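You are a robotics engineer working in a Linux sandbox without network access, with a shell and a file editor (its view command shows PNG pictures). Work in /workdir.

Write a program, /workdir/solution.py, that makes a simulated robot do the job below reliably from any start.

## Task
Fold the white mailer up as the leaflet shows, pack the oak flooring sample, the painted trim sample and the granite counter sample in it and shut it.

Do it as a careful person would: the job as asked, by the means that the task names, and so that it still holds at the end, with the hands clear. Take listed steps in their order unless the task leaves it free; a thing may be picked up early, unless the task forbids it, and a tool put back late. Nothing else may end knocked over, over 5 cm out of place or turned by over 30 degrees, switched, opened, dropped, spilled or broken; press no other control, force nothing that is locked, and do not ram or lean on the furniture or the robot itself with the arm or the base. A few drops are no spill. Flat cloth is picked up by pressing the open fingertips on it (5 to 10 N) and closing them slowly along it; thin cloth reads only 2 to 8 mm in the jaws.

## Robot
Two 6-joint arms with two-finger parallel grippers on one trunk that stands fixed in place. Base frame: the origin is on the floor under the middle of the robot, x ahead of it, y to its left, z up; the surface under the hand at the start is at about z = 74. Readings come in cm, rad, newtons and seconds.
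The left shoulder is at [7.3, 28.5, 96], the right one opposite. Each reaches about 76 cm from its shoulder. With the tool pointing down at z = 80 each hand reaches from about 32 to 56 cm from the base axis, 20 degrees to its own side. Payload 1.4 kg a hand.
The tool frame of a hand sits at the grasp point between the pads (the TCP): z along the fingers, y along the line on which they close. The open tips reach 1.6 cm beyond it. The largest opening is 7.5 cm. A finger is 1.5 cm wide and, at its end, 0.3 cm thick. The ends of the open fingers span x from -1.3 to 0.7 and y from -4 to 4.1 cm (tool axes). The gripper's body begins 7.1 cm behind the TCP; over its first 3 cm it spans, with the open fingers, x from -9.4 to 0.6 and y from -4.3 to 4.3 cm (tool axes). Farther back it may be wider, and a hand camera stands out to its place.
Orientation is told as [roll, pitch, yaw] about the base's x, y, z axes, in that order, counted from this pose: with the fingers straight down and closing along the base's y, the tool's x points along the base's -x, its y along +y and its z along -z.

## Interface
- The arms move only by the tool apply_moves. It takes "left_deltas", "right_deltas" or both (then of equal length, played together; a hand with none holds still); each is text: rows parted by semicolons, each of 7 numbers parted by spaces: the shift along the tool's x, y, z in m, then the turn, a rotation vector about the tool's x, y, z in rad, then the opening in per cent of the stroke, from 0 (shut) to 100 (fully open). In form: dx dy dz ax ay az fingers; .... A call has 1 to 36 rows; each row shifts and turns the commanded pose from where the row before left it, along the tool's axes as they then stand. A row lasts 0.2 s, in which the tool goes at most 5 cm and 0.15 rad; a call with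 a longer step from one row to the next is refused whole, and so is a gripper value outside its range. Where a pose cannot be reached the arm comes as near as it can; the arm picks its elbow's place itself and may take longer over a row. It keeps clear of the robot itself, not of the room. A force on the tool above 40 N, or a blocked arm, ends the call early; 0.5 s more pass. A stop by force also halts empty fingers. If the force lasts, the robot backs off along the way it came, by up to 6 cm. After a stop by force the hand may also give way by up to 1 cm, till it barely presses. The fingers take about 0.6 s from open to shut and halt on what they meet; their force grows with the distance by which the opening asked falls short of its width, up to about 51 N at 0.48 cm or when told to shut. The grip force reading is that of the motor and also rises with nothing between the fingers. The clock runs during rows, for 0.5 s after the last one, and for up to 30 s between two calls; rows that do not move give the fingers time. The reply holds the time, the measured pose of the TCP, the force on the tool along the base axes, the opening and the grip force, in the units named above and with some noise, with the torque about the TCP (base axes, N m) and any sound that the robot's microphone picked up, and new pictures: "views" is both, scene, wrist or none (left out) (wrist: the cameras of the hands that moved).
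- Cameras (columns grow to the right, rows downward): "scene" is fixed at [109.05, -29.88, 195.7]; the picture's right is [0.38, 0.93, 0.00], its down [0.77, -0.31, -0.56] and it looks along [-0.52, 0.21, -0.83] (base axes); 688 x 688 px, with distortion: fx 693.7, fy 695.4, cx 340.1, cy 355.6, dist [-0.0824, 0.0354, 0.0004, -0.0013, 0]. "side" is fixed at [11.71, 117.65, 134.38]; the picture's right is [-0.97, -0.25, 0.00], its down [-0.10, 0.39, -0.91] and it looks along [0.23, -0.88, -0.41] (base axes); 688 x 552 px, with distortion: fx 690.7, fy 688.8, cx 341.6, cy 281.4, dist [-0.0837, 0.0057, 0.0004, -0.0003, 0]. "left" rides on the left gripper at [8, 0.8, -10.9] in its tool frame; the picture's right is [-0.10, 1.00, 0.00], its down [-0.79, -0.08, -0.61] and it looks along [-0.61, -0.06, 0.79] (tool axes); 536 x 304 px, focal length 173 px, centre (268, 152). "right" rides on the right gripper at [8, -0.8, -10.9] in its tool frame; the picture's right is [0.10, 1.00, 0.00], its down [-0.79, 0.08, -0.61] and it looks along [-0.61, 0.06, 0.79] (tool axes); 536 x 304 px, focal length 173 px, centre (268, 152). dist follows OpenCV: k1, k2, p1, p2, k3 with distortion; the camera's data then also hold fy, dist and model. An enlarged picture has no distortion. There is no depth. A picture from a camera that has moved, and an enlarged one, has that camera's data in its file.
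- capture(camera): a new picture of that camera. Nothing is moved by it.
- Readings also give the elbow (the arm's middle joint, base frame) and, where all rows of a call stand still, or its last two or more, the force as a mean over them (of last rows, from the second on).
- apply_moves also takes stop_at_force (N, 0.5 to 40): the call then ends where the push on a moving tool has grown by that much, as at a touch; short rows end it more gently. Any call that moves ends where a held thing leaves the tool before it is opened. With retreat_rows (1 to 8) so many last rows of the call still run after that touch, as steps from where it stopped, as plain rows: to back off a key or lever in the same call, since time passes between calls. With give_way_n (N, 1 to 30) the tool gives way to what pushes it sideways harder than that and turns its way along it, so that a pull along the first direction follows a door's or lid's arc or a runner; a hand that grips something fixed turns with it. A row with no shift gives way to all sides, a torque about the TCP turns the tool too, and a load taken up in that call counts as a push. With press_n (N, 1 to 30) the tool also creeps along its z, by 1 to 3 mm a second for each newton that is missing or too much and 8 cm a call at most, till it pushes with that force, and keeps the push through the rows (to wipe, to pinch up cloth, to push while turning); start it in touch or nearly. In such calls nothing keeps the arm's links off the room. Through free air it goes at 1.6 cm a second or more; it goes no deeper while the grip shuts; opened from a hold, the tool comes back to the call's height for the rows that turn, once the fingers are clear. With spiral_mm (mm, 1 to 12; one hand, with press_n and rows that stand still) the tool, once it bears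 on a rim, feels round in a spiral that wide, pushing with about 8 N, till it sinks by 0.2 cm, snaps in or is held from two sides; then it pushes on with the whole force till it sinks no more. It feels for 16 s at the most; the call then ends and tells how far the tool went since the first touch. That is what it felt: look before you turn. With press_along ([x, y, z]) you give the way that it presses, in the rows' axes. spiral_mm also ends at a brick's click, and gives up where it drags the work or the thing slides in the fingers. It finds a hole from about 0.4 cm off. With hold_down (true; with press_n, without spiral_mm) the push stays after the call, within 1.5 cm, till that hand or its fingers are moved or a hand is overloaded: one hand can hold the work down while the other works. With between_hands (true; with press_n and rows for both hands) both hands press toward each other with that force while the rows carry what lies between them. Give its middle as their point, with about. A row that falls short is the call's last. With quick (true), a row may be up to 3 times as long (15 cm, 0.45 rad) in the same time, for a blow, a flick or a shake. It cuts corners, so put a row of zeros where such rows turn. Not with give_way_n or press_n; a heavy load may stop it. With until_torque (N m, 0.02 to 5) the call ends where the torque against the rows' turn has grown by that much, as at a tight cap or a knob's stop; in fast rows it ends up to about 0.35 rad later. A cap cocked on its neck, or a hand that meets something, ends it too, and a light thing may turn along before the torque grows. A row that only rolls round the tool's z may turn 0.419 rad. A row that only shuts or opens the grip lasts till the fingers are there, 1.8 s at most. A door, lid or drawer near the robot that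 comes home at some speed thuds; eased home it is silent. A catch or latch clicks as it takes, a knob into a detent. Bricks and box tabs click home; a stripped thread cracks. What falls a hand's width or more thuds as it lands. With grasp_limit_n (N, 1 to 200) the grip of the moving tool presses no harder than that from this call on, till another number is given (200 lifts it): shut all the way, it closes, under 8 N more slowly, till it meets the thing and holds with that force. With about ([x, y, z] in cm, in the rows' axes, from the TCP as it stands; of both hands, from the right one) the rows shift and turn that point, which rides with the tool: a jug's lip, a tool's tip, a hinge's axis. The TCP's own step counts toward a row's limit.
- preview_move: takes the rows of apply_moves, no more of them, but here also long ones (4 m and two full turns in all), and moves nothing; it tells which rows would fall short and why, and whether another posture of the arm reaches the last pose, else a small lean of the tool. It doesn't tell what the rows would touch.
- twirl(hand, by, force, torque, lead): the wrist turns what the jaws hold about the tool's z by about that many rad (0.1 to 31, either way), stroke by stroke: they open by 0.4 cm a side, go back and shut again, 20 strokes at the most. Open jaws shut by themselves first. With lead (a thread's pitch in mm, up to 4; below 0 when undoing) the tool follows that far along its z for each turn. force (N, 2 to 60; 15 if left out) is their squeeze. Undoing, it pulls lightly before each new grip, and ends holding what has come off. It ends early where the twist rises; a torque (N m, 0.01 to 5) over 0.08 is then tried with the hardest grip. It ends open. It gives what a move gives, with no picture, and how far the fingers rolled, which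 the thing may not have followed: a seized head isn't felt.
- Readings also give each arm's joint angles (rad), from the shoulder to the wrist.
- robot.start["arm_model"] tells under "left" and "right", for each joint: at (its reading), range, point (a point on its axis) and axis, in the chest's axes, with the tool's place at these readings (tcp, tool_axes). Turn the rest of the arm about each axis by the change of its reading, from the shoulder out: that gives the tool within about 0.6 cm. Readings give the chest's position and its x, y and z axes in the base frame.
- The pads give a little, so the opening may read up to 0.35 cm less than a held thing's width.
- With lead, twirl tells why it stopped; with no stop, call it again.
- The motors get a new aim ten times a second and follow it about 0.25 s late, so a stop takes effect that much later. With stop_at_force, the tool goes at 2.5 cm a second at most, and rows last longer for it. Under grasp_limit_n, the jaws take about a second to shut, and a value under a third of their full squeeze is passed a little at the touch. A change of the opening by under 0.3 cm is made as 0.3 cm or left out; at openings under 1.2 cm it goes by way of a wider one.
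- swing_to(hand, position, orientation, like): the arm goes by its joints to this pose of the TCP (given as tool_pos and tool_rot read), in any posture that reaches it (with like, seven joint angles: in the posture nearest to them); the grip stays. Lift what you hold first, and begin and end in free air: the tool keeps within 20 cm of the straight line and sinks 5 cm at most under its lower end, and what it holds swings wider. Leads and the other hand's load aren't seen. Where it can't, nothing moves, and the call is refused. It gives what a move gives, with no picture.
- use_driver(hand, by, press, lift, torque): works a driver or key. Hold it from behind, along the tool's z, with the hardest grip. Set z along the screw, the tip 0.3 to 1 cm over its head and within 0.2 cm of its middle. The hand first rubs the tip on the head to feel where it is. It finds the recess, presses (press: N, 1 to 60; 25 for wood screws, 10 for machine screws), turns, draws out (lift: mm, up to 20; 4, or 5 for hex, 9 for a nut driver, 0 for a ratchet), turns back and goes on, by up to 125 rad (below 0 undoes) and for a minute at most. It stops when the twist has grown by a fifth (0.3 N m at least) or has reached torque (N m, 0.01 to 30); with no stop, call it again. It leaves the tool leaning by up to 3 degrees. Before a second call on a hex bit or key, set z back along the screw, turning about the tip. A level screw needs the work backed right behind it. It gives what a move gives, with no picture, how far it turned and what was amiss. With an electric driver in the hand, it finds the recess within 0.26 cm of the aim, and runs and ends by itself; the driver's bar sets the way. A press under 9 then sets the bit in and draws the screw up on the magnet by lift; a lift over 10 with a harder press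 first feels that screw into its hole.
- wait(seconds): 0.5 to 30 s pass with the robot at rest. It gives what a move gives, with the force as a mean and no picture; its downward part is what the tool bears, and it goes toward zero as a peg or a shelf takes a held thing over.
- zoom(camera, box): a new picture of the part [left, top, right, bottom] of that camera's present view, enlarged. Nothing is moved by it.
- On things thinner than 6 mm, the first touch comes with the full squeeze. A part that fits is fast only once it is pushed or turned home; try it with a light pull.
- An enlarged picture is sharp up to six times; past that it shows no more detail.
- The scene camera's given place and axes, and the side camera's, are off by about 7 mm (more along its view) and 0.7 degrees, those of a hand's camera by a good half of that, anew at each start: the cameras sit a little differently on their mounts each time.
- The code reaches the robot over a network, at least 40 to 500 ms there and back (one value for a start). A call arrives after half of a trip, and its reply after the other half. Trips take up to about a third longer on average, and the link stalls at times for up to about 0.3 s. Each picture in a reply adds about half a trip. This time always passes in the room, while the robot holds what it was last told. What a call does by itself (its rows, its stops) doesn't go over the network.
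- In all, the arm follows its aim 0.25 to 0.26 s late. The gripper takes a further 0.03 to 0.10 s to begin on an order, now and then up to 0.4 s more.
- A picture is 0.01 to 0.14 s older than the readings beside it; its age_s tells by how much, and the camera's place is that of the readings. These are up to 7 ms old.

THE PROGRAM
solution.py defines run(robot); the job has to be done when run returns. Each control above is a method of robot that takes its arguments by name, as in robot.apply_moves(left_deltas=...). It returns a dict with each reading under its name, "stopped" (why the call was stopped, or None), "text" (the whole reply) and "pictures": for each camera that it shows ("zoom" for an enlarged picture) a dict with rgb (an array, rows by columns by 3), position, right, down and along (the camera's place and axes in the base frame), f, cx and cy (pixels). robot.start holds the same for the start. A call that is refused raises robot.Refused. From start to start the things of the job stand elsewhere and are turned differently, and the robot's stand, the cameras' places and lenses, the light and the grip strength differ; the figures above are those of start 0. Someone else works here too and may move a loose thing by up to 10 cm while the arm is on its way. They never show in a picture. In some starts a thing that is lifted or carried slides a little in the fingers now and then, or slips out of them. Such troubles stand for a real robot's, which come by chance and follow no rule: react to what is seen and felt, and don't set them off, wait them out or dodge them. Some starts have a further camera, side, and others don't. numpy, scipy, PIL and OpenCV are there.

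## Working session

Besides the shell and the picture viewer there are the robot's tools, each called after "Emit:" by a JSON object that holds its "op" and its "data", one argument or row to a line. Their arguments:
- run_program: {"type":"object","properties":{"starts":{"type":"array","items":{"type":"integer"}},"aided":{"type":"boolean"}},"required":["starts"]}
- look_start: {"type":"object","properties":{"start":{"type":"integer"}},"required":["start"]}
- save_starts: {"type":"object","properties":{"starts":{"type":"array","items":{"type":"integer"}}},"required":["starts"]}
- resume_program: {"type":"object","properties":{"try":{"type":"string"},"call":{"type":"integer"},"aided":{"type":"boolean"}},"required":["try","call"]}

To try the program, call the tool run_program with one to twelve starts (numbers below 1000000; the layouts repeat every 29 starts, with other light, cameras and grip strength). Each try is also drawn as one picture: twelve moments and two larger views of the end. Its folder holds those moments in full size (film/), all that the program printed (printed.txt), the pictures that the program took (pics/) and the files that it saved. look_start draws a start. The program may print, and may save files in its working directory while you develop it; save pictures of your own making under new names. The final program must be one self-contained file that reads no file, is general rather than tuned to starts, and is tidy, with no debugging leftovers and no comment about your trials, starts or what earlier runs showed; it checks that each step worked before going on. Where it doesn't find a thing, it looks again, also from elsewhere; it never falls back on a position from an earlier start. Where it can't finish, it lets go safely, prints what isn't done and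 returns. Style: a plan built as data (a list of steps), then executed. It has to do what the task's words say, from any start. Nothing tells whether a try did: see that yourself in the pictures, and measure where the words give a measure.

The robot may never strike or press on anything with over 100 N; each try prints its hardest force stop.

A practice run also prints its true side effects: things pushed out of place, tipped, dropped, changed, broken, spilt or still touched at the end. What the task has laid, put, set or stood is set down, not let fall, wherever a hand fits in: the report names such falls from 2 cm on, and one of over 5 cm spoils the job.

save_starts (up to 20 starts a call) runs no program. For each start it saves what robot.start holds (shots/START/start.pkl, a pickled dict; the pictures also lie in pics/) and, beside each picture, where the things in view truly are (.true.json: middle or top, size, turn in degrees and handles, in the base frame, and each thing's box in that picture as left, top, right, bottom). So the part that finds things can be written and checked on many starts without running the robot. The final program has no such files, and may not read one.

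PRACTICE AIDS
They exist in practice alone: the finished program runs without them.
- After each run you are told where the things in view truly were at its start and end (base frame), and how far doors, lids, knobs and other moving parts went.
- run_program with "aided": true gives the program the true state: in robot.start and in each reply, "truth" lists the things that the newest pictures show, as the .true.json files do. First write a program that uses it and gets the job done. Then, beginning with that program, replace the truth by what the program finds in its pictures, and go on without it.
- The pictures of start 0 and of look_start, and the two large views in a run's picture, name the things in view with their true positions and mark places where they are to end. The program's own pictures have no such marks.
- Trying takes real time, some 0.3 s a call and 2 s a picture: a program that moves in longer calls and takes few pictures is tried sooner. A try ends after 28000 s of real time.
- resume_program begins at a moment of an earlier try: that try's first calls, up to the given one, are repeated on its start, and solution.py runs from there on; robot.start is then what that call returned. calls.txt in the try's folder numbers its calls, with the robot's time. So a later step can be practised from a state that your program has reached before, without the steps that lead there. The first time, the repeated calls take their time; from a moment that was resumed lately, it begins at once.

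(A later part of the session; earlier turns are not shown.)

Emit:
{"op": "run_program", "data": {
  "starts": [1,2,5,8,9,12,15,16,18,20,21,23],
  "aided": true
}}

```text
start 1: the program ran to its end; ended at 634 s after 441 calls; force stops 0; side effects: none; picture: runs/039_start1/film.png
truly, at the start (base frame, cm): white mailer middle [27.4, -9.0, 74.1], turned -66.0 degrees; oak flooring sample middle [46.3, 24.0, 74.8], turned -123.0 degrees; white mailer inside top [27.7, -8.8, 74.3], turned -66.0 degrees; painted trim sample middle [50.2, -25.7, 74.8], turned -15.0 degrees; granite counter sample middle [32.2, -36.4, 74.8], turned 12.0 degrees; white mailer left back ear middle [30.9, 5.0, 74.1], turned to 0.0 degrees (shut 90.0, open 0.0); white mailer left outer wall middle [22.2, 2.9, 74.1], turned to -0.0 degrees (shut 90.0, open 0.0); white mailer right inner wall middle [35.6, -27.8, 74.1], turned to 0.0 degrees (shut 90.0, open 0.0); white mailer left wall top middle [20.7, 6.4, 74.1], turned to 0.0 degrees (shut 90.0, open 0.0); white mailer right wall top middle [34.1, -24.3, 74.1], turned to 0.0 degrees (shut 90.0, open 0.0); white mailer left inner wall middle [19.1, 9.9, 74.1], turned to 0.0 degrees (shut 90.0, open 0.0); white mailer right outer wall middle [32.5, -20.8, 74.1], turned to -0.0 degrees (shut 90.0, open 0.0); white mailer left lid wing middle [39.3, 8.0, 74.1], turned to 0.0 degrees (shut 90.0, open 0.0); white mailer back wall middle [35.6, -5.4, 74.1], turned to -0.0 degrees (shut 90.0, open 0.0); white mailer left front ear middle [14.7, -2.0, 74.1], turned to -0.0 degrees (shut 90.0, open 0.0); white mailer right front ear middle [23.9, -22.9, 74.1], turned to -0.0 degrees (shut 90.0, open 0.0)
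truly, at the end (base frame, cm): white mailer middle [39.2, 2.1, 74.1], turned -98.0 degrees; oak flooring sample middle [39.4, 2.2, 75.1], turned 84.0 degrees; white mailer inside top [39.6, 2.0, 74.3], turned -98.0 degrees; painted trim sample middle [39.6, 2.3, 76.7], turned 76.0 degrees; granite counter sample middle [39.2, 1.2, 78.3], turned 82.0 degrees; white mailer right lid wing middle [41.1, -5.8, 86.5], turned to 103.6 degrees (shut 90.0, open 0.0); white mailer left lid wing middle [43.2, 9.2, 86.5], turned to 103.6 degrees (shut 90.0, open 0.0); white mailer right wall top middle [37.9, -6.8, 81.3], turned to 89.6 degrees (shut 90.0, open 0.0); white mailer left wall top middle [40.4, 11.0, 81.3], turned to 89.5 degrees (shut 90.0, open 0.0); white mailer right outer wall middle [37.9, -7.2, 77.7], turned to 89.6 degrees (shut 90.0, open 0.0); white mailer right back ear middle [40.9, -7.2, 77.6], turned to 89.5 degrees (shut 90.0, open 0.0); white mailer left outer wall middle [40.5, 11.4, 77.7], turned to 89.6 degrees (shut 90.0, open 0.0); white mailer right inner wall middle [38.0, -6.5, 77.8], turned to 89.8 degrees (shut 90.0, open 0.0); white mailer left back ear middle [43.4, 10.6, 77.6], turned to 89.5 degrees (shut 90.0, open 0.0); white mailer left inner wall middle [40.4, 10.7, 77.8], turned to 89.9 degrees (shut 90.0, open 0.0); white mailer right front ear middle [34.9, -6.4, 77.6], turned to 89.5 degrees (shut 90.0, open 0.0)
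truly, parts that move: white mailer left back ear turns from 90 (shut) to 0 (open) degrees: 0 at the start, 0 to 90.6 on the way, 89.5 at the end; white mailer left outer wall turns from 90 (shut) to 0 (open) degrees: -0 at the start, -0 to 90.3 on the way, 89.6 at the end; white mailer right inner wall turns from 90 (shut) to 0 (open) degrees: 0 at the start, 0 to 131.5 on the way, 89.8 at the end; white mailer left wall top turns from 90 (shut) to 0 (open) degrees: 0 at the start, 0 to 90.7 on the way, 89.5 at the end; white mailer right wall top turns from 90 (shut) to 0 (open) degrees: 0 at the start, 0 to 91 on the way, 89.6 at the end; white mailer left inner wall turns from 90 (shut) to 0 (open) degrees: 0 at the start, 0 to 110.9 on the way, 89.9 at the end; white mailer right outer wall turns from 90 (shut) to 0 (open) degrees: -0 at the start, -4.9 to 90.4 on the way, 89.6 at the end; white mailer left lid wing turns from 90 (shut) to 0 (open) degrees: 0 at the start, 0 to 172 on the way, 103.6 at the end
Could not fold the wings: a wing springs back. Not done: fold the wings; shut the lid.

start 2: the program ran to its end; ended at 679 s after 336 calls; force stops 0; side effects: sample box left inner is still touched; picture: runs/039_start2/film.png
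truly, at the start (base frame, cm): white mailer middle [28.7, -6.6, 74.1], turned -86.0 degrees; oak flooring sample middle [36.5, 26.0, 74.8], turned -110.0 degrees; white mailer inside top [29.1, -6.6, 74.3], turned -86.0 degrees; painted trim sample middle [53.7, -32.1, 74.8], turned 125.0 degrees; granite counter sample middle [46.9, -44.0, 74.8], turned -121.0 degrees; white mailer left outer wall middle [27.8, 6.3, 74.1], turned to -0.0 degrees (shut 90.0, open 0.0); white mailer left front ear middle [19.1, 4.2, 74.1], turned to -0.0 degrees (shut 90.0, open 0.0); white mailer left wall top middle [27.5, 10.2, 74.1], turned to 0.0 degrees (shut 90.0, open 0.0); white mailer left back ear middle [36.7, 5.4, 74.1], turned to 0.0 degrees (shut 90.0, open 0.0); white mailer front wall middle [19.8, -7.2, 74.1], turned to 0.0 degrees (shut 90.0, open 0.0); white mailer left inner wall middle [27.3, 14.0, 74.1], turned to 0.0 degrees (shut 90.0, open 0.0); white mailer back wall middle [37.6, -6.0, 74.1], turned to -0.0 degrees (shut 90.0, open 0.0); white mailer left lid wing middle [45.6, 5.4, 74.1], turned to 0.0 degrees (shut 90.0, open 0.0); white mailer right inner wall middle [30.1, -27.2, 74.1], turned to 0.0 degrees (shut 90.0, open 0.0); white mailer right wall top middle [29.8, -23.3, 74.1], turned to 0.0 degrees (shut 90.0, open 0.0); white mailer lid middle [46.4, -5.4, 74.1], turned to -0.0 degrees (shut 90.0, open 0.0)
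truly, at the end (base frame, cm): white mailer middle [33.9, -6.2, 75.5], turned -87.0 degrees; oak flooring sample middle [35.5, 31.1, 74.8], turned -119.0 degrees; white mailer inside top [34.4, -6.2, 75.5], turned -87.0 degrees; painted trim sample middle [55.0, -32.6, 74.8], turned 121.0 degrees; granite counter sample middle [46.9, -44.0, 74.8], turned -121.0 degrees; white mailer left inner wall middle [35.1, 4.4, 82.6], turned to 66.8 degrees (shut 90.0, open 0.0); white mailer left wall top middle [34.6, 7.7, 81.0], turned to 42.0 degrees (shut 90.0, open 0.0); white mailer left front ear middle [31.1, 2.7, 79.6], turned to 89.4 degrees (shut 90.0, open 0.0); white mailer left outer wall middle [34.0, 5.4, 78.0], turned to 51.4 degrees (shut 90.0, open 0.0); white mailer left back ear middle [40.4, 3.6, 77.9], turned to 79.1 degrees (shut 90.0, open 0.0); white mailer front wall middle [29.2, -6.4, 80.2], turned to 85.7 degrees (shut 90.0, open 0.0); white mailer right front ear middle [32.0, -15.3, 79.8], turned to 88.6 degrees (shut 90.0, open 0.0); white mailer back wall middle [42.2, -5.8, 76.1], turned to 44.5 degrees (shut 90.0, open 0.0); white mailer right back ear middle [41.3, -14.8, 78.2], turned to 90.2 degrees (shut 90.0, open 0.0); white mailer left lid wing middle [49.2, 5.5, 80.4], turned to -1.2 degrees (shut 90.0, open 0.0); white mailer right outer wall middle [34.6, -19.1, 75.5], turned to -2.6 degrees (shut 90.0, open 0.0)
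truly, parts that move: white mailer left outer wall turns from 90 (shut) to 0 (open) degrees: -0 at the start, -0 to 90.3 on the way, 51.4 at the end; white mailer left front ear turns from 90 (shut) to 0 (open) degrees: -0 at the start, -73.1 to 90.2 on the way, 89.4 at the end; white mailer left wall top turns from 90 (shut) to 0 (open) degrees: 0 at the start, 0 to 78.8 on the way, 42 at the end; white mailer left back ear turns from 90 (shut) to 0 (open) degrees: 0 at the start, 0 to 90.8 on the way, 79.1 at the end; white mailer front wall turns from 90 (shut) to 0 (open) degrees: 0 at the start, 0 to 159.7 on the way, 85.7 at the end; white mailer left inner wall turns from 90 (shut) to 0 (open) degrees: 0 at the start, 0 to 130.2 on the way, 66.8 at the end; white mailer back wall turns from 90 (shut) to 0 (open) degrees: -0 at the start, -0 to 91.1 on the way, 44.5 at the end; white mailer left lid wing turns from 90 (shut) to 0 (open) degrees: 0 at the start, -1.3 to 0.5 on the way, -1.2 at the end
Could not roll the left side over and lock it: the tabs do not click home. Not done: roll the left side over and lock it; roll the right side over and lock it; stand the box free; pack the oak flooring sample; pack the painted trim sample; pack the granite counter sample; fold the tuck; fold the wings; shut the lid.

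start 5: the program ran to its end; ended at 533 s after 347 calls; force stops 0; side effects: none; picture: runs/039_start5/film.png
truly, at the start (base frame, cm): white mailer middle [41.1, -4.9, 74.1], turned -109.0 degrees; oak flooring sample middle [59.5, 29.6, 74.8], turned 101.0 degrees; white mailer inside top [41.5, -5.0, 74.3], turned -109.0 degrees; painted trim sample middle [56.8, -31.6, 74.8], turned 44.0 degrees; granite counter sample middle [40.5, -33.6, 74.8], turned 28.0 degrees; white mailer right inner wall middle [34.4, -24.4, 74.1], turned to 0.0 degrees (shut 90.0, open 0.0); white mailer right wall top middle [35.6, -20.8, 74.1], turned to 0.0 degrees (shut 90.0, open 0.0); white mailer right outer wall middle [36.9, -17.1, 74.1], turned to -0.0 degrees (shut 90.0, open 0.0); white mailer front wall middle [32.7, -2.0, 74.1], turned to -0.0 degrees (shut 90.0, open 0.0); white mailer left front ear middle [36.5, 8.7, 74.1], turned to -0.0 degrees (shut 90.0, open 0.0); white mailer right back ear middle [45.7, -18.6, 74.1], turned to 0.0 degrees (shut 90.0, open 0.0); white mailer right front ear middle [29.1, -12.8, 74.1], turned to -0.0 degrees (shut 90.0, open 0.0); white mailer left outer wall middle [45.4, 7.3, 74.1], turned to -0.0 degrees (shut 90.0, open 0.0); white mailer right lid wing middle [54.3, -20.9, 74.1], turned to 0.0 degrees (shut 90.0, open 0.0); white mailer left wall top middle [46.6, 10.9, 74.1], turned to 0.0 degrees (shut 90.0, open 0.0); white mailer back wall middle [49.6, -7.9, 74.1], turned to -0.0 degrees (shut 90.0, open 0.0)
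truly, at the end (base frame, cm): white mailer middle [39.1, -0.1, 74.1], turned -93.0 degrees; oak flooring sample middle [39.9, 0.7, 75.1], turned 87.0 degrees; white mailer inside top [39.5, -0.1, 74.3], turned -93.0 degrees; painted trim sample middle [39.5, -0.2, 76.7], turned 87.0 degrees; granite counter sample middle [39.2, -0.3, 78.3], turned 89.0 degrees; white mailer right wall top middle [38.7, -9.1, 81.3], turned to 88.8 degrees (shut 90.0, open 0.0); white mailer left wall top middle [39.5, 8.9, 81.2], turned to 91.6 degrees (shut 90.0, open 0.0); white mailer left front ear middle [36.5, 9.0, 77.6], turned to 89.5 degrees (shut 90.0, open 0.0); white mailer right outer wall middle [38.7, -9.5, 77.7], turned to 89.6 degrees (shut 90.0, open 0.0); white mailer left outer wall middle [39.5, 9.2, 77.7], turned to 89.6 degrees (shut 90.0, open 0.0); white mailer right inner wall middle [38.7, -8.7, 77.8], turned to 90.7 degrees (shut 90.0, open 0.0); white mailer left inner wall middle [39.5, 8.5, 77.7], turned to 87.8 degrees (shut 90.0, open 0.0); white mailer left lid wing middle [39.6, 7.6, 78.4], turned to 99.5 degrees (shut 90.0, open 0.0); white mailer right lid wing middle [38.9, -7.7, 78.5], turned to 103.2 degrees (shut 90.0, open 0.0); white mailer right back ear middle [41.6, -9.3, 77.5], turned to 89.5 degrees (shut 90.0, open 0.0); white mailer left back ear middle [42.5, 8.8, 77.5], turned to 89.5 degrees (shut 90.0, open 0.0)
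truly, parts that move: white mailer right inner wall turns from 90 (shut) to 0 (open) degrees: 0 at the start, 0 to 129.5 on the way, 90.7 at the end; white mailer right wall top turns from 90 (shut) to 0 (open) degrees: 0 at the start, 0 to 90 on the way, 88.8 at the end; white mailer right outer wall turns from 90 (shut) to 0 (open) degrees: -0 at the start, -2.4 to 90.4 on the way, 89.6 at the end; white mailer front wall turns from 90 (shut) to 0 (open) degrees: -0 at the start, -0 to 158.7 on the way, 89.3 at the end; white mailer left front ear turns from 90 (shut) to 0 (open) degrees: -0 at the start, -69.8 to 90 on the way, 89.5 at the end; white mailer right back ear turns from 90 (shut) to 0 (open) degrees: 0 at the start, 0 to 92.3 on the way, 89.5 at the end; white mailer right front ear turns from 90 (shut) to 0 (open) degrees: -0 at the start, -69.8 to 90 on the way, 89.5 at the end; white mailer left outer wall turns from 90 (shut) to 0 (open) degrees: -0 at the start, -0 to 90.3 on the way, 89.6 at the end
The mailer is folded, packed and shut.

start 8: the program ran to its end; ended at 33 s after 32 calls; force stops 0; side effects: none; picture: runs/039_start8/film.png
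truly, at the start (base frame, cm): white mailer middle [27.7, 2.4, 74.1], turned -118.0 degrees; oak flooring sample middle [26.4, 42.6, 74.8], turned 142.0 degrees; white mailer inside top [28.1, 2.2, 74.3], turned -118.0 degrees; painted trim sample middle [42.1, -40.4, 74.8], turned -79.0 degrees; granite counter sample middle [26.7, -29.1, 74.8], turned 31.0 degrees; white mailer front wall middle [19.9, 6.6, 74.1], turned to 0.0 degrees (shut 90.0, open 0.0); white mailer left outer wall middle [33.8, 13.7, 74.1], turned to -0.0 degrees (shut 90.0, open 0.0); white mailer left front ear middle [25.3, 16.6, 74.1], turned to -0.0 degrees (shut 90.0, open 0.0); white mailer back wall middle [35.6, -1.9, 74.1], turned to -0.0 degrees (shut 90.0, open 0.0); white mailer left back ear middle [40.9, 8.3, 74.1], turned to 0.0 degrees (shut 90.0, open 0.0); white mailer left wall top middle [35.6, 17.2, 74.1], turned to 0.0 degrees (shut 90.0, open 0.0); white mailer right front ear middle [14.6, -3.6, 74.1], turned to -0.0 degrees (shut 90.0, open 0.0); white mailer right outer wall middle [21.7, -9.0, 74.1], turned to -0.0 degrees (shut 90.0, open 0.0); white mailer right back ear middle [30.1, -11.8, 74.1], turned to 0.0 degrees (shut 90.0, open 0.0); white mailer left inner wall middle [37.4, 20.5, 74.1], turned to 0.0 degrees (shut 90.0, open 0.0); white mailer right lid wing middle [38.2, -15.5, 74.1], turned to 0.0 degrees (shut 90.0, open 0.0)
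truly, at the end (base frame, cm): white mailer middle [27.7, 2.4, 74.1], turned -118.0 degrees; oak flooring sample middle [26.4, 42.6, 74.8], turned 142.0 degrees; white mailer inside top [28.1, 2.2, 74.3], turned -118.0 degrees; painted trim sample middle [42.1, -40.4, 74.8], turned -79.0 degrees; granite counter sample middle [20.9, -28.3, 74.8], turned 30.0 degrees; white mailer left outer wall middle [33.8, 13.7, 74.1], turned to -0.0 degrees (shut 90.0, open 0.0); white mailer left front ear middle [25.3, 16.6, 74.1], turned to -0.0 degrees (shut 90.0, open 0.0); white mailer left wall top middle [35.6, 17.2, 74.1], turned to 0.0 degrees (shut 90.0, open 0.0); white mailer left inner wall middle [37.4, 20.5, 74.1], turned to 0.0 degrees (shut 90.0, open 0.0); white mailer left back ear middle [40.9, 8.3, 74.1], turned to 0.0 degrees (shut 90.0, open 0.0); white mailer front wall middle [19.9, 6.6, 74.1], turned to 0.0 degrees (shut 90.0, open 0.0); white mailer right inner wall middle [18.0, -15.8, 74.1], turned to 0.0 degrees (shut 90.0, open 0.0); white mailer back wall middle [35.6, -1.9, 74.1], turned to -0.0 degrees (shut 90.0, open 0.0); white mailer right lid wing middle [38.2, -15.5, 74.1], turned to 0.0 degrees (shut 90.0, open 0.0); white mailer right back ear middle [30.1, -11.8, 74.1], turned to 0.0 degrees (shut 90.0, open 0.0); white mailer right wall top middle [19.8, -12.5, 74.1], turned to 0.0 degrees (shut 90.0, open 0.0)
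truly, parts that move: white mailer front wall turns from 90 (shut) to 0 (open) degrees: 0 at the start, 0 to 0 on the way, 0 at the end; white mailer left outer wall turns from 90 (shut) to 0 (open) degrees: -0 at the start, -0 to -0 on the way, -0 at the end; white mailer left front ear turns from 90 (shut) to 0 (open) degrees: -0 at the start, -0 to -0 on the way, -0 at the end; white mailer back wall turns from 90 (shut) to 0 (open) degrees: -0 at the start, -0 to -0 on the way, -0 at the end; white mailer left back ear turns from 90 (shut) to 0 (open) degrees: 0 at the start, 0 to 0 on the way, 0 at the end; white mailer left wall top turns from 90 (shut) to 0 (open) degrees: 0 at the start, 0 to 0 on the way, 0 at the end; white mailer right front ear turns from 90 (shut) to 0 (open) degrees: -0 at the start, -0 to -0 on the way, -0 at the end; white mailer right outer wall turns from 90 (shut) to 0 (open) degrees: -0 at the start, -0 to -0 on the way, -0 at the end
Could not make room for the folding: the granite counter sample is out of reach. Not done: make room for the folding; lay out the blank; crease the left back ear; crease the left inner wall; crease the right back ear; crease the right inner wall; stand the front wall up; fold the right front ear in; fold the left front ear in; raise the back wall; roll the left side over and lock it; roll the right side over and lock it; stand the box free; pack the oak flooring sample; pack the painted trim sample; pack the granite counter sample; fold the tuck; fold the wings; shut the lid.

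start 9: the program ran to its end; ended at 505 s after 356 calls; force stops 0; side effects: none; picture: runs/039_start9/film.png
truly, at the start (base frame, cm): white mailer middle [42.3, -3.1, 74.1], turned -82.0 degrees; oak flooring sample middle [51.6, 42.6, 74.8], turned 155.0 degrees; white mailer inside top [42.7, -3.1, 74.3], turned -82.0 degrees; painted trim sample middle [63.4, -22.9, 74.8], turned -78.0 degrees; granite counter sample middle [66.3, -35.2, 74.8], turned -69.0 degrees; white mailer right front ear middle [35.1, -15.6, 74.1], turned to -0.0 degrees (shut 90.0, open 0.0); white mailer right wall top middle [44.5, -19.7, 74.1], turned to 0.0 degrees (shut 90.0, open 0.0); white mailer left front ear middle [32.0, 7.0, 74.1], turned to -0.0 degrees (shut 90.0, open 0.0); white mailer right inner wall middle [45.0, -23.5, 74.1], turned to 0.0 degrees (shut 90.0, open 0.0); white mailer right outer wall middle [44.0, -15.9, 74.1], turned to -0.0 degrees (shut 90.0, open 0.0); white mailer left wall top middle [40.0, 13.5, 74.1], turned to 0.0 degrees (shut 90.0, open 0.0); white mailer left inner wall middle [39.5, 17.3, 74.1], turned to 0.0 degrees (shut 90.0, open 0.0); white mailer left outer wall middle [40.6, 9.7, 74.1], turned to -0.0 degrees (shut 90.0, open 0.0); white mailer front wall middle [33.4, -4.3, 74.1], turned to -0.0 degrees (shut 90.0, open 0.0); white mailer right back ear middle [52.5, -13.2, 74.1], turned to 0.0 degrees (shut 90.0, open 0.0); white mailer left back ear middle [49.5, 9.4, 74.1], turned to 0.0 degrees (shut 90.0, open 0.0)
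truly, at the end (base frame, cm): white mailer middle [38.8, 1.1, 74.1], turned -93.0 degrees; oak flooring sample middle [39.5, 1.3, 75.1], turned 87.0 degrees; white mailer inside top [39.2, 1.0, 74.3], turned -93.0 degrees; painted trim sample middle [39.1, 0.1, 76.7], turned 88.0 degrees; granite counter sample middle [39.2, -0.3, 78.3], turned 89.0 degrees; white mailer right wall top middle [38.3, -7.9, 81.3], turned to 89.7 degrees (shut 90.0, open 0.0); white mailer left wall top middle [39.3, 10.1, 81.3], turned to 89.8 degrees (shut 90.0, open 0.0); white mailer right front ear middle [35.3, -7.8, 77.6], turned to 89.5 degrees (shut 90.0, open 0.0); white mailer left front ear middle [36.3, 10.2, 77.6], turned to 89.5 degrees (shut 90.0, open 0.0); white mailer right outer wall middle [38.3, -8.3, 77.7], turned to 89.6 degrees (shut 90.0, open 0.0); white mailer right inner wall middle [38.4, -7.6, 77.8], turned to 89.7 degrees (shut 90.0, open 0.0); white mailer left outer wall middle [39.3, 10.4, 77.7], turned to 89.6 degrees (shut 90.0, open 0.0); white mailer left inner wall middle [39.3, 9.7, 77.8], turned to 89.6 degrees (shut 90.0, open 0.0); white mailer right back ear middle [41.3, -8.1, 77.5], turned to 89.5 degrees (shut 90.0, open 0.0); white mailer right lid wing middle [38.6, -6.5, 78.5], turned to 103.1 degrees (shut 90.0, open 0.0); white mailer left lid wing middle [39.4, 8.8, 78.4], turned to 99.6 degrees (shut 90.0, open 0.0)
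truly, parts that move: white mailer right front ear turns from 90 (shut) to 0 (open) degrees: -0 at the start, -74.2 to 90 on the way, 89.5 at the end; white mailer right wall top turns from 90 (shut) to 0 (open) degrees: 0 at the start, 0 to 95 on the way, 89.7 at the end; white mailer left front ear turns from 90 (shut) to 0 (open) degrees: -0 at the start, -74.2 to 90 on the way, 89.5 at the end; white mailer right inner wall turns from 90 (shut) to 0 (open) degrees: 0 at the start, 0 to 104.9 on the way, 89.7 at the end; white mailer right outer wall turns from 90 (shut) to 0 (open) degrees: -0 at the start, -1.5 to 90.3 on the way, 89.6 at the end; white mailer left wall top turns from 90 (shut) to 0 (open) degrees: 0 at the start, 0 to 91 on the way, 89.8 at the end; white mailer left inner wall turns from 90 (shut) to 0 (open) degrees: 0 at the start, 0 to 130.8 on the way, 89.6 at the end; white mailer left outer wall turns from 90 (shut) to 0 (open) degrees: -0 at the start, -0 to 90.4 on the way, 89.6 at the end
The mailer is folded, packed and shut.

start 12: the program ran to its end; ended at 90 s after 76 calls; force stops 3, the hardest at 40 N; side effects: none; picture: runs/039_start12/film.png
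truly, at the start (base frame, cm): white mailer middle [43.0, -4.9, 74.1], turned -72.0 degrees; oak flooring sample middle [50.7, 34.4, 74.8], turned -176.0 degrees; white mailer inside top [43.4, -4.8, 74.3], turned -72.0 degrees; painted trim sample middle [67.7, -20.8, 74.8], turned 141.0 degrees; granite counter sample middle [55.3, -44.1, 74.8], turned -49.0 degrees; white mailer right front ear middle [38.1, -18.4, 74.1], turned to -0.0 degrees (shut 90.0, open 0.0); white mailer left front ear middle [31.2, 3.3, 74.1], turned to -0.0 degrees (shut 90.0, open 0.0); white mailer left wall top middle [37.9, 11.1, 74.1], turned to 0.0 degrees (shut 90.0, open 0.0); white mailer left outer wall middle [39.1, 7.4, 74.1], turned to -0.0 degrees (shut 90.0, open 0.0); white mailer left inner wall middle [36.8, 14.7, 74.1], turned to 0.0 degrees (shut 90.0, open 0.0); white mailer front wall middle [34.5, -7.6, 74.1], turned to 0.0 degrees (shut 90.0, open 0.0); white mailer right outer wall middle [47.0, -17.2, 74.1], turned to -0.0 degrees (shut 90.0, open 0.0); white mailer right wall top middle [48.1, -20.9, 74.1], turned to 0.0 degrees (shut 90.0, open 0.0); white mailer right inner wall middle [49.3, -24.5, 74.1], turned to 0.0 degrees (shut 90.0, open 0.0); white mailer left back ear middle [48.0, 8.6, 74.1], turned to 0.0 degrees (shut 90.0, open 0.0); white mailer right back ear middle [54.9, -13.1, 74.1], turned to 0.0 degrees (shut 90.0, open 0.0)
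truly, at the end (base frame, cm): white mailer middle [43.0, -4.9, 74.1], turned -72.0 degrees; oak flooring sample middle [50.7, 34.4, 74.8], turned -176.0 degrees; white mailer inside top [43.4, -4.8, 74.3], turned -72.0 degrees; painted trim sample middle [68.9, -18.0, 74.8], turned 141.0 degrees; granite counter sample middle [55.3, -44.1, 74.8], turned -49.0 degrees; white mailer right back ear middle [54.9, -13.1, 74.1], turned to 0.0 degrees (shut 90.0, open 0.0); white mailer right lid wing middle [63.2, -9.8, 74.1], turned to 0.0 degrees (shut 90.0, open 0.0); white mailer right inner wall middle [49.3, -24.5, 74.1], turned to 0.0 degrees (shut 90.0, open 0.0); white mailer right wall top middle [48.1, -20.9, 74.1], turned to 0.0 degrees (shut 90.0, open 0.0); white mailer right outer wall middle [47.0, -17.2, 74.1], turned to -0.0 degrees (shut 90.0, open 0.0); white mailer back wall middle [51.6, -2.2, 74.1], turned to -0.0 degrees (shut 90.0, open 0.0); white mailer lid middle [59.9, 0.5, 74.1], turned to -0.0 degrees (shut 90.0, open 0.0); white mailer right front ear middle [38.1, -18.4, 74.1], turned to -0.0 degrees (shut 90.0, open 0.0); white mailer left inner wall middle [36.8, 14.7, 74.1], turned to 0.0 degrees (shut 90.0, open 0.0); white mailer left wall top middle [37.9, 11.1, 74.1], turned to 0.0 degrees (shut 90.0, open 0.0); white mailer tuck flap middle [68.0, 3.1, 74.1], turned to -0.0 degrees (shut 90.0, open 0.0)
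truly, parts that move: white mailer right front ear turns from 90 (shut) to 0 (open) degrees: -0 at the start, -0 to -0 on the way, -0 at the end; white mailer left front ear turns from 90 (shut) to 0 (open) degrees: -0 at the start, -0 to -0 on the way, -0 at the end; white mailer left wall top turns from 90 (shut) to 0 (open) degrees: 0 at the start, 0 to 0 on the way, 0 at the end; white mailer left outer wall turns from 90 (shut) to 0 (open) degrees: -0 at the start, -0 to -0 on the way, -0 at the end; white mailer left inner wall turns from 90 (shut) to 0 (open) degrees: 0 at the start, 0 to 0 on the way, 0 at the end; white mailer front wall turns from 90 (shut) to 0 (open) degrees: 0 at the start, 0 to 0 on the way, 0 at the end; white mailer right outer wall turns from 90 (shut) to 0 (open) degrees: -0 at the start, -0 to -0 on the way, -0 at the end; white mailer right wall top turns from 90 (shut) to 0 (open) degrees: 0 at the start, 0 to 0 on the way, 0 at the end
Could not make room for the folding: stopped in row 17 (right hand): the force on the tool passed its limit at 40 N (the readings are from after the stop); the commanded pose is now the measured one. Not done: make room for the folding; lay out the blank; crease the left back ear; crease the left inner wall; crease the right back ear; crease the right inner wall; stand the front wall up; fold the right front ear in; fold the left front ear in; raise the back wall; roll the left side over and lock it; roll the right side over and lock it; stand the box free; pack the oak flooring sample; pack the painted trim sample; pack the granite counter sample; fold the tuck; fold the wings; shut the lid.

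start 15: the program ran to its end; ended at 659 s after 425 calls; force stops 2, the hardest at 40 N; side effects: none; picture: runs/039_start15/film.png
truly, at the start (base frame, cm): white mailer middle [27.5, -10.3, 74.2], turned -116.0 degrees; oak flooring sample middle [33.6, 34.5, 74.8], turned 88.0 degrees; white mailer inside top [27.9, -10.5, 74.3], turned -116.0 degrees; painted trim sample middle [46.0, -38.3, 74.8], turned -61.0 degrees; granite counter sample middle [26.5, -33.5, 74.8], turned 166.0 degrees; white mailer left outer wall middle [33.2, 1.3, 74.1], turned to -0.0 degrees (shut 90.0, open 0.0); white mailer left front ear middle [24.6, 3.8, 74.2], turned to -0.0 degrees (shut 90.0, open 0.0); white mailer left wall top middle [34.9, 4.8, 74.1], turned to 0.0 degrees (shut 90.0, open 0.0); white mailer front wall middle [19.5, -6.4, 74.2], turned to 0.0 degrees (shut 90.0, open 0.0); white mailer left inner wall middle [36.6, 8.2, 74.1], turned to 0.0 degrees (shut 90.0, open 0.0); white mailer left back ear middle [40.4, -3.9, 74.1], turned to 0.0 degrees (shut 90.0, open 0.0); white mailer back wall middle [35.6, -14.2, 74.1], turned to 0.0 degrees (shut 90.0, open 0.0); white mailer right back ear middle [30.4, -24.4, 74.1], turned to 0.0 degrees (shut 90.0, open 0.0); white mailer right lid wing middle [38.6, -27.8, 74.2], turned to 0.0 degrees (shut 90.0, open 0.0); white mailer right outer wall middle [21.8, -21.9, 74.2], turned to -0.0 degrees (shut 90.0, open 0.0); white mailer right wall top middle [20.1, -25.4, 74.1], turned to 0.0 degrees (shut 90.0, open 0.0)
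truly, at the end (base frame, cm): white mailer middle [39.2, -2.0, 74.1], turned -93.0 degrees; oak flooring sample middle [39.7, -1.8, 75.1], turned -92.0 degrees; white mailer inside top [39.6, -2.0, 74.3], turned -93.0 degrees; painted trim sample middle [39.5, -2.2, 76.7], turned 88.0 degrees; granite counter sample middle [39.7, -2.4, 78.3], turned -90.0 degrees; white mailer right wall top middle [38.8, -11.0, 81.3], turned to 89.3 degrees (shut 90.0, open 0.0); white mailer right front ear middle [35.8, -10.9, 77.6], turned to 89.5 degrees (shut 90.0, open 0.0); white mailer left wall top middle [39.6, 7.0, 81.2], turned to 90.5 degrees (shut 90.0, open 0.0); white mailer left front ear middle [36.6, 7.1, 77.6], turned to 89.5 degrees (shut 90.0, open 0.0); white mailer right outer wall middle [38.8, -11.4, 77.7], turned to 89.6 degrees (shut 90.0, open 0.0); white mailer right inner wall middle [38.8, -10.7, 77.8], turned to 90.1 degrees (shut 90.0, open 0.0); white mailer left outer wall middle [39.7, 7.3, 77.7], turned to 89.6 degrees (shut 90.0, open 0.0); white mailer right lid wing middle [39.1, -9.6, 78.5], turned to 103.0 degrees (shut 90.0, open 0.0); white mailer left inner wall middle [39.6, 6.6, 77.8], turned to 88.9 degrees (shut 90.0, open 0.0); white mailer right back ear middle [41.8, -11.2, 77.5], turned to 89.5 degrees (shut 90.0, open 0.0); white mailer left lid wing middle [39.8, 5.7, 78.4], turned to 99.2 degrees (shut 90.0, open 0.0)
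truly, parts that move: white mailer left outer wall turns from 90 (shut) to 0 (open) degrees: -0 at the start, -0 to 90.3 on the way, 89.6 at the end; white mailer left front ear turns from 90 (shut) to 0 (open) degrees: -0 at the start, -70.2 to 90 on the way, 89.5 at the end; white mailer left wall top turns from 90 (shut) to 0 (open) degrees: 0 at the start, 0 to 99.2 on the way, 90.5 at the end; white mailer front wall turns from 90 (shut) to 0 (open) degrees: 0 at the start, 0 to 158.9 on the way, 89.3 at the end; white mailer left inner wall turns from 90 (shut) to 0 (open) degrees: 0 at the start, 0 to 105.2 on the way, 88.9 at the end; white mailer left back ear turns from 90 (shut) to 0 (open) degrees: 0 at the start, 0 to 91.3 on the way, 89.5 at the end; white mailer back wall turns from 90 (shut) to 0 (open) degrees: 0 at the start, 0 to 91.1 on the way, 91.1 at the end; white mailer right back ear turns from 90 (shut) to 0 (open) degrees: 0 at the start, 0 to 91.6 on the way, 89.5 at the end
The mailer is folded, packed and shut.

start 16: the program ran to its end; ended at 476 s after 331 calls; force stops 0; side effects: none; picture: runs/039_start16/film.png
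truly, at the start (base frame, cm): white mailer middle [44.5, 0.8, 74.1], turned -103.0 degrees; oak flooring sample middle [55.9, 37.4, 74.8], turned -149.0 degrees; white mailer inside top [44.9, 0.7, 74.3], turned -103.0 degrees; painted trim sample middle [55.5, -35.0, 74.8], turned 136.0 degrees; granite counter sample middle [68.4, -23.4, 74.8], turned 175.0 degrees; white mailer front wall middle [35.8, 2.8, 74.1], turned to 0.0 degrees (shut 90.0, open 0.0); white mailer left front ear middle [38.5, 13.8, 74.1], turned to -0.0 degrees (shut 90.0, open 0.0); white mailer right front ear middle [33.4, -8.4, 74.1], turned to -0.0 degrees (shut 90.0, open 0.0); white mailer left outer wall middle [47.4, 13.3, 74.1], turned to -0.0 degrees (shut 90.0, open 0.0); white mailer right wall top middle [40.8, -15.6, 74.1], turned to 0.0 degrees (shut 90.0, open 0.0); white mailer right outer wall middle [41.6, -11.8, 74.1], turned to -0.0 degrees (shut 90.0, open 0.0); white mailer left wall top middle [48.3, 17.1, 74.1], turned to 0.0 degrees (shut 90.0, open 0.0); white mailer right inner wall middle [39.9, -19.3, 74.1], turned to 0.0 degrees (shut 90.0, open 0.0); white mailer left inner wall middle [49.2, 20.8, 74.1], turned to 0.0 degrees (shut 90.0, open 0.0); white mailer back wall middle [53.3, -1.3, 74.1], turned to -0.0 degrees (shut 90.0, open 0.0); white mailer left back ear middle [55.7, 9.9, 74.1], turned to 0.0 degrees (shut 90.0, open 0.0)
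truly, at the end (base frame, cm): white mailer middle [39.0, 0.7, 74.1], turned -93.0 degrees; oak flooring sample middle [39.6, 0.1, 75.1], turned 85.0 degrees; white mailer inside top [39.4, 0.7, 74.3], turned -93.0 degrees; painted trim sample middle [39.4, 1.3, 76.7], turned -96.0 degrees; granite counter sample middle [40.0, 1.0, 78.3], turned -95.0 degrees; white mailer right wall top middle [38.5, -8.3, 81.3], turned to 89.2 degrees (shut 90.0, open 0.0); white mailer left wall top middle [39.6, 9.7, 81.2], turned to 90.7 degrees (shut 90.0, open 0.0); white mailer left front ear middle [36.5, 9.9, 77.6], turned to 89.5 degrees (shut 90.0, open 0.0); white mailer right front ear middle [35.5, -8.1, 77.6], turned to 89.5 degrees (shut 90.0, open 0.0); white mailer right outer wall middle [38.5, -8.6, 77.7], turned to 89.6 degrees (shut 90.0, open 0.0); white mailer left outer wall middle [39.6, 10.1, 77.7], turned to 89.6 degrees (shut 90.0, open 0.0); white mailer right inner wall middle [38.5, -7.9, 77.8], turned to 90.2 degrees (shut 90.0, open 0.0); white mailer left inner wall middle [39.5, 9.4, 77.8], turned to 88.8 degrees (shut 90.0, open 0.0); white mailer right back ear middle [41.4, -8.4, 77.5], turned to 89.5 degrees (shut 90.0, open 0.0); white mailer right lid wing middle [38.8, -6.9, 78.5], turned to 103.2 degrees (shut 90.0, open 0.0); white mailer left lid wing middle [39.7, 8.5, 78.4], turned to 99.4 degrees (shut 90.0, open 0.0)
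truly, parts that move: white mailer front wall turns from 90 (shut) to 0 (open) degrees: 0 at the start, 0 to 158.5 on the way, 89.3 at the end; white mailer left front ear turns from 90 (shut) to 0 (open) degrees: -0 at the start, -69 to 93.9 on the way, 89.5 at the end; white mailer right front ear turns from 90 (shut) to 0 (open) degrees: -0 at the start, -69 to 90.1 on the way, 89.5 at the end; white mailer left outer wall turns from 90 (shut) to 0 (open) degrees: -0 at the start, -0 to 90.4 on the way, 89.6 at the end; white mailer right wall top turns from 90 (shut) to 0 (open) degrees: 0 at the start, 0 to 90.5 on the way, 89.2 at the end; white mailer right outer wall turns from 90 (shut) to 0 (open) degrees: -0 at the start, -2.3 to 90.4 on the way, 89.6 at the end; white mailer left wall top turns from 90 (shut) to 0 (open) degrees: 0 at the start, 0 to 97.5 on the way, 90.7 at the end; white mailer right inner wall turns from 90 (shut) to 0 (open) degrees: 0 at the start, 0 to 129.9 on the way, 90.2 at the end
The mailer is folded, packed and shut.

start 18: the program ran to its end; ended at 621 s after 362 calls; force stops 0; side effects: none; picture: runs/039_start18/film.png
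truly, at the start (base frame, cm): white mailer middle [44.2, -13.9, 74.1], turned -96.0 degrees; oak flooring sample middle [46.8, 24.6, 74.8], turned 150.0 degrees; white mailer inside top [44.6, -13.9, 74.3], turned -96.0 degrees; painted trim sample middle [60.8, -42.1, 74.8], turned -74.0 degrees; granite counter sample middle [48.0, -50.6, 74.8], turned -129.0 degrees; white mailer right front ear middle [34.2, -24.2, 74.1], turned to -0.0 degrees (shut 90.0, open 0.0); white mailer left front ear middle [36.7, -1.6, 74.1], turned to -0.0 degrees (shut 90.0, open 0.0); white mailer right wall top middle [42.4, -30.6, 74.1], turned to 0.0 degrees (shut 90.0, open 0.0); white mailer right outer wall middle [42.8, -26.7, 74.1], turned to -0.0 degrees (shut 90.0, open 0.0); white mailer right inner wall middle [42.0, -34.3, 74.1], turned to 0.0 degrees (shut 90.0, open 0.0); white mailer front wall middle [35.4, -12.9, 74.1], turned to 0.0 degrees (shut 90.0, open 0.0); white mailer left outer wall middle [45.6, -1.0, 74.1], turned to -0.0 degrees (shut 90.0, open 0.0); white mailer left wall top middle [46.0, 2.8, 74.1], turned to 0.0 degrees (shut 90.0, open 0.0); white mailer left inner wall middle [46.4, 6.6, 74.1], turned to 0.0 degrees (shut 90.0, open 0.0); white mailer right back ear middle [51.8, -26.1, 74.1], turned to 0.0 degrees (shut 90.0, open 0.0); white mailer back wall middle [53.1, -14.8, 74.1], turned to -0.0 degrees (shut 90.0, open 0.0)
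truly, at the end (base frame, cm): white mailer middle [39.0, 1.4, 74.1], turned -92.0 degrees; oak flooring sample middle [39.7, 1.7, 75.1], turned 88.0 degrees; white mailer inside top [39.4, 1.4, 74.3], turned -92.0 degrees; painted trim sample middle [39.5, 2.4, 76.7], turned 89.0 degrees; granite counter sample middle [39.5, 0.2, 78.3], turned -92.0 degrees; white mailer left wall top middle [39.3, 10.5, 81.3], turned to 89.2 degrees (shut 90.0, open 0.0); white mailer left front ear middle [36.2, 10.6, 77.6], turned to 89.5 degrees (shut 90.0, open 0.0); white mailer right wall top middle [38.7, -7.6, 81.3], turned to 88.9 degrees (shut 90.0, open 0.0); white mailer right front ear middle [35.6, -7.5, 77.6], turned to 89.5 degrees (shut 90.0, open 0.0); white mailer left outer wall middle [39.3, 10.8, 77.7], turned to 89.6 degrees (shut 90.0, open 0.0); white mailer right outer wall middle [38.7, -7.9, 77.7], turned to 89.6 degrees (shut 90.0, open 0.0); white mailer left inner wall middle [39.3, 10.1, 77.8], turned to 90.3 degrees (shut 90.0, open 0.0); white mailer right inner wall middle [38.7, -7.2, 77.8], turned to 90.5 degrees (shut 90.0, open 0.0); white mailer left lid wing middle [39.4, 9.2, 78.4], turned to 100.0 degrees (shut 90.0, open 0.0); white mailer right back ear middle [41.6, -7.7, 77.5], turned to 89.5 degrees (shut 90.0, open 0.0); white mailer right lid wing middle [38.9, -6.2, 78.5], turned to 103.2 degrees (shut 90.0, open 0.0)
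truly, parts that move: white mailer right front ear turns from 90 (shut) to 0 (open) degrees: -0 at the start, -74.8 to 90.2 on the way, 89.5 at the end; white mailer left front ear turns from 90 (shut) to 0 (open) degrees: -0 at the start, -74.8 to 90 on the way, 89.5 at the end; white mailer right wall top turns from 90 (shut) to 0 (open) degrees: 0 at the start, 0 to 90.4 on the way, 88.9 at the end; white mailer right outer wall turns from 90 (shut) to 0 (open) degrees: -0 at the start, -1 to 90.3 on the way, 89.6 at the end; white mailer right inner wall turns from 90 (shut) to 0 (open) degrees: 0 at the start, 0 to 125.8 on the way, 90.5 at the end; white mailer front wall turns from 90 (shut) to 0 (open) degrees: 0 at the start, 0 to 160.3 on the way, 89.3 at the end; white mailer left outer wall turns from 90 (shut) to 0 (open) degrees: -0 at the start, -0 to 90.3 on the way, 89.6 at the end; white mailer left wall top turns from 90 (shut) to 0 (open) degrees: 0 at the start, 0 to 90.5 on the way, 89.2 at the end
The mailer is folded, packed and shut.

start 20: the program ran to its end; ended at 113 s after 75 calls; force stops 2, the hardest at 40 N; side effects: none; picture: runs/039_start20/film.png
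truly, at the start (base frame, cm): white mailer middle [46.0, 8.7, 74.1], turned -79.0 degrees; oak flooring sample middle [53.7, 46.9, 74.8], turned -120.0 degrees; white mailer inside top [46.4, 8.7, 74.3], turned -79.0 degrees; painted trim sample middle [68.8, -13.9, 74.8], turned -134.0 degrees; granite counter sample middle [50.2, -25.3, 74.8], turned 18.0 degrees; white mailer left front ear middle [35.3, 18.2, 74.1], turned to -0.0 degrees (shut 90.0, open 0.0); white mailer front wall middle [37.3, 7.0, 74.1], turned to 0.0 degrees (shut 90.0, open 0.0); white mailer left outer wall middle [43.7, 21.3, 74.1], turned to -0.0 degrees (shut 90.0, open 0.0); white mailer left wall top middle [43.0, 25.2, 74.1], turned to 0.0 degrees (shut 90.0, open 0.0); white mailer left inner wall middle [42.3, 28.9, 74.1], turned to 0.0 degrees (shut 90.0, open 0.0); white mailer right front ear middle [39.5, -4.2, 74.1], turned to -0.0 degrees (shut 90.0, open 0.0); white mailer left back ear middle [52.6, 21.5, 74.1], turned to 0.0 degrees (shut 90.0, open 0.0); white mailer back wall middle [54.8, 10.3, 74.1], turned to -0.0 degrees (shut 90.0, open 0.0); white mailer right outer wall middle [48.4, -4.0, 74.1], turned to -0.0 degrees (shut 90.0, open 0.0); white mailer right wall top middle [49.1, -7.8, 74.1], turned to 0.0 degrees (shut 90.0, open 0.0); white mailer right back ear middle [56.8, -0.9, 74.1], turned to 0.0 degrees (shut 90.0, open 0.0)
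truly, at the end (base frame, cm): white mailer middle [46.0, 8.7, 74.1], turned -79.0 degrees; oak flooring sample middle [53.7, 46.9, 74.8], turned -120.0 degrees; white mailer inside top [46.4, 8.7, 74.3], turned -79.0 degrees; painted trim sample middle [68.1, -14.3, 74.8], turned -135.0 degrees; granite counter sample middle [48.6, -33.4, 74.8], turned 1.0 degrees; white mailer right inner wall middle [49.8, -11.6, 74.1], turned to 0.0 degrees (shut 90.0, open 0.0); white mailer right wall top middle [49.1, -7.8, 74.1], turned to 0.0 degrees (shut 90.0, open 0.0); white mailer right outer wall middle [48.4, -4.0, 74.1], turned to -0.0 degrees (shut 90.0, open 0.0); white mailer right back ear middle [56.8, -0.9, 74.1], turned to 0.0 degrees (shut 90.0, open 0.0); white mailer right lid wing middle [65.4, 1.3, 74.1], turned to 0.0 degrees (shut 90.0, open 0.0); white mailer right front ear middle [39.5, -4.2, 74.1], turned to -0.0 degrees (shut 90.0, open 0.0); white mailer left front ear middle [35.3, 18.2, 74.1], turned to -0.0 degrees (shut 90.0, open 0.0); white mailer front wall middle [37.3, 7.0, 74.1], turned to 0.0 degrees (shut 90.0, open 0.0); white mailer back wall middle [54.8, 10.3, 74.1], turned to -0.0 degrees (shut 90.0, open 0.0); white mailer left outer wall middle [43.7, 21.3, 74.1], turned to -0.0 degrees (shut 90.0, open 0.0); white mailer left wall top middle [43.0, 25.2, 74.1], turned to 0.0 degrees (shut 90.0, open 0.0)
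truly, parts that move: white mailer left front ear turns from 90 (shut) to 0 (open) degrees: -0 at the start, -0 to -0 on the way, -0 at the end; white mailer front wall turns from 90 (shut) to 0 (open) degrees: 0 at the start, 0 to 0 on the way, 0 at the end; white mailer left outer wall turns from 90 (shut) to 0 (open) degrees: -0 at the start, -0 to -0 on the way, -0 at the end; white mailer left wall top turns from 90 (shut) to 0 (open) degrees: 0 at the start, 0 to 0 on the way, 0 at the end; white mailer left inner wall turns from 90 (shut) to 0 (open) degrees: 0 at the start, 0 to 0 on the way, 0 at the end; white mailer right front ear turns from 90 (shut) to 0 (open) degrees: -0 at the start, -0 to -0 on the way, -0 at the end; white mailer left back ear turns from 90 (shut) to 0 (open) degrees: 0 at the start, 0 to 0 on the way, 0 at the end; white mailer back wall turns from 90 (shut) to 0 (open) degrees: -0 at the start, -0 to -0 on the way, -0 at the end
Could not make room for the folding: stopped in row 21 (right hand): the force on the tool passed its limit at 40 N (the readings are from after the stop); the commanded pose is now the measured one. Not done: make room for the folding; lay out the blank; crease the left back ear; crease the left inner wall; crease the right back ear; crease the right inner wall; stand the front wall up; fold the right front ear in; fold the left front ear in; raise the back wall; roll the left side over and lock it; roll the right side over and lock it; stand the box free; pack the oak flooring sample; pack the painted trim sample; pack the granite counter sample; fold the tuck; fold the wings; shut the lid.

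start 21: the program ran to its end; ended at 592 s after 379 calls; force stops 0; side effects: none; picture: runs/039_start21/film.png
truly, at the start (base frame, cm): white mailer middle [42.6, -1.4, 74.1], turned -94.0 degrees; oak flooring sample middle [46.6, 39.7, 74.8], turned 104.0 degrees; white mailer inside top [43.0, -1.4, 74.3], turned -94.0 degrees; painted trim sample middle [31.9, -20.6, 74.8], turned 79.0 degrees; granite counter sample middle [52.0, -38.4, 74.8], turned 33.0 degrees; white mailer right front ear middle [33.0, -12.1, 74.1], turned to -0.0 degrees (shut 90.0, open 0.0); white mailer right outer wall middle [41.7, -14.2, 74.1], turned to -0.0 degrees (shut 90.0, open 0.0); white mailer right wall top middle [41.4, -18.1, 74.1], turned to 0.0 degrees (shut 90.0, open 0.0); white mailer front wall middle [33.7, -0.7, 74.1], turned to 0.0 degrees (shut 90.0, open 0.0); white mailer right inner wall middle [41.1, -21.9, 74.1], turned to 0.0 degrees (shut 90.0, open 0.0); white mailer left front ear middle [34.7, 10.7, 74.1], turned to -0.0 degrees (shut 90.0, open 0.0); white mailer right back ear middle [50.6, -13.4, 74.1], turned to 0.0 degrees (shut 90.0, open 0.0); white mailer left outer wall middle [43.6, 11.5, 74.1], turned to -0.0 degrees (shut 90.0, open 0.0); white mailer left wall top middle [43.9, 15.4, 74.1], turned to 0.0 degrees (shut 90.0, open 0.0); white mailer back wall middle [51.6, -2.0, 74.1], turned to -0.0 degrees (shut 90.0, open 0.0); white mailer left inner wall middle [44.1, 19.2, 74.1], turned to 0.0 degrees (shut 90.0, open 0.0)
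truly, at the end (base frame, cm): white mailer middle [39.5, -0.1, 74.1], turned -99.0 degrees; oak flooring sample middle [39.9, -0.6, 75.1], turned -98.0 degrees; white mailer inside top [39.9, -0.1, 74.3], turned -99.0 degrees; painted trim sample middle [39.2, -0.4, 76.7], turned -100.0 degrees; granite counter sample middle [39.5, 0.0, 78.3], turned 81.0 degrees; white mailer right wall top middle [38.1, -9.0, 81.3], turned to 90.4 degrees (shut 90.0, open 0.0); white mailer right front ear middle [35.1, -8.5, 77.6], turned to 89.5 degrees (shut 90.0, open 0.0); white mailer right outer wall middle [38.1, -9.3, 77.7], turned to 89.6 degrees (shut 90.0, open 0.0); white mailer left front ear middle [37.9, 9.3, 77.6], turned to 89.5 degrees (shut 90.0, open 0.0); white mailer left wall top middle [40.9, 8.8, 81.2], turned to 91.0 degrees (shut 90.0, open 0.0); white mailer right inner wall middle [38.2, -8.6, 77.8], turned to 89.0 degrees (shut 90.0, open 0.0); white mailer right back ear middle [41.0, -9.4, 77.5], turned to 89.5 degrees (shut 90.0, open 0.0); white mailer right lid wing middle [38.5, -7.6, 78.5], turned to 103.2 degrees (shut 90.0, open 0.0); white mailer left outer wall middle [41.0, 9.2, 77.7], turned to 89.6 degrees (shut 90.0, open 0.0); white mailer left inner wall middle [40.9, 8.5, 77.7], turned to 88.4 degrees (shut 90.0, open 0.0); white mailer left lid wing middle [40.9, 7.6, 78.4], turned to 99.6 degrees (shut 90.0, open 0.0)
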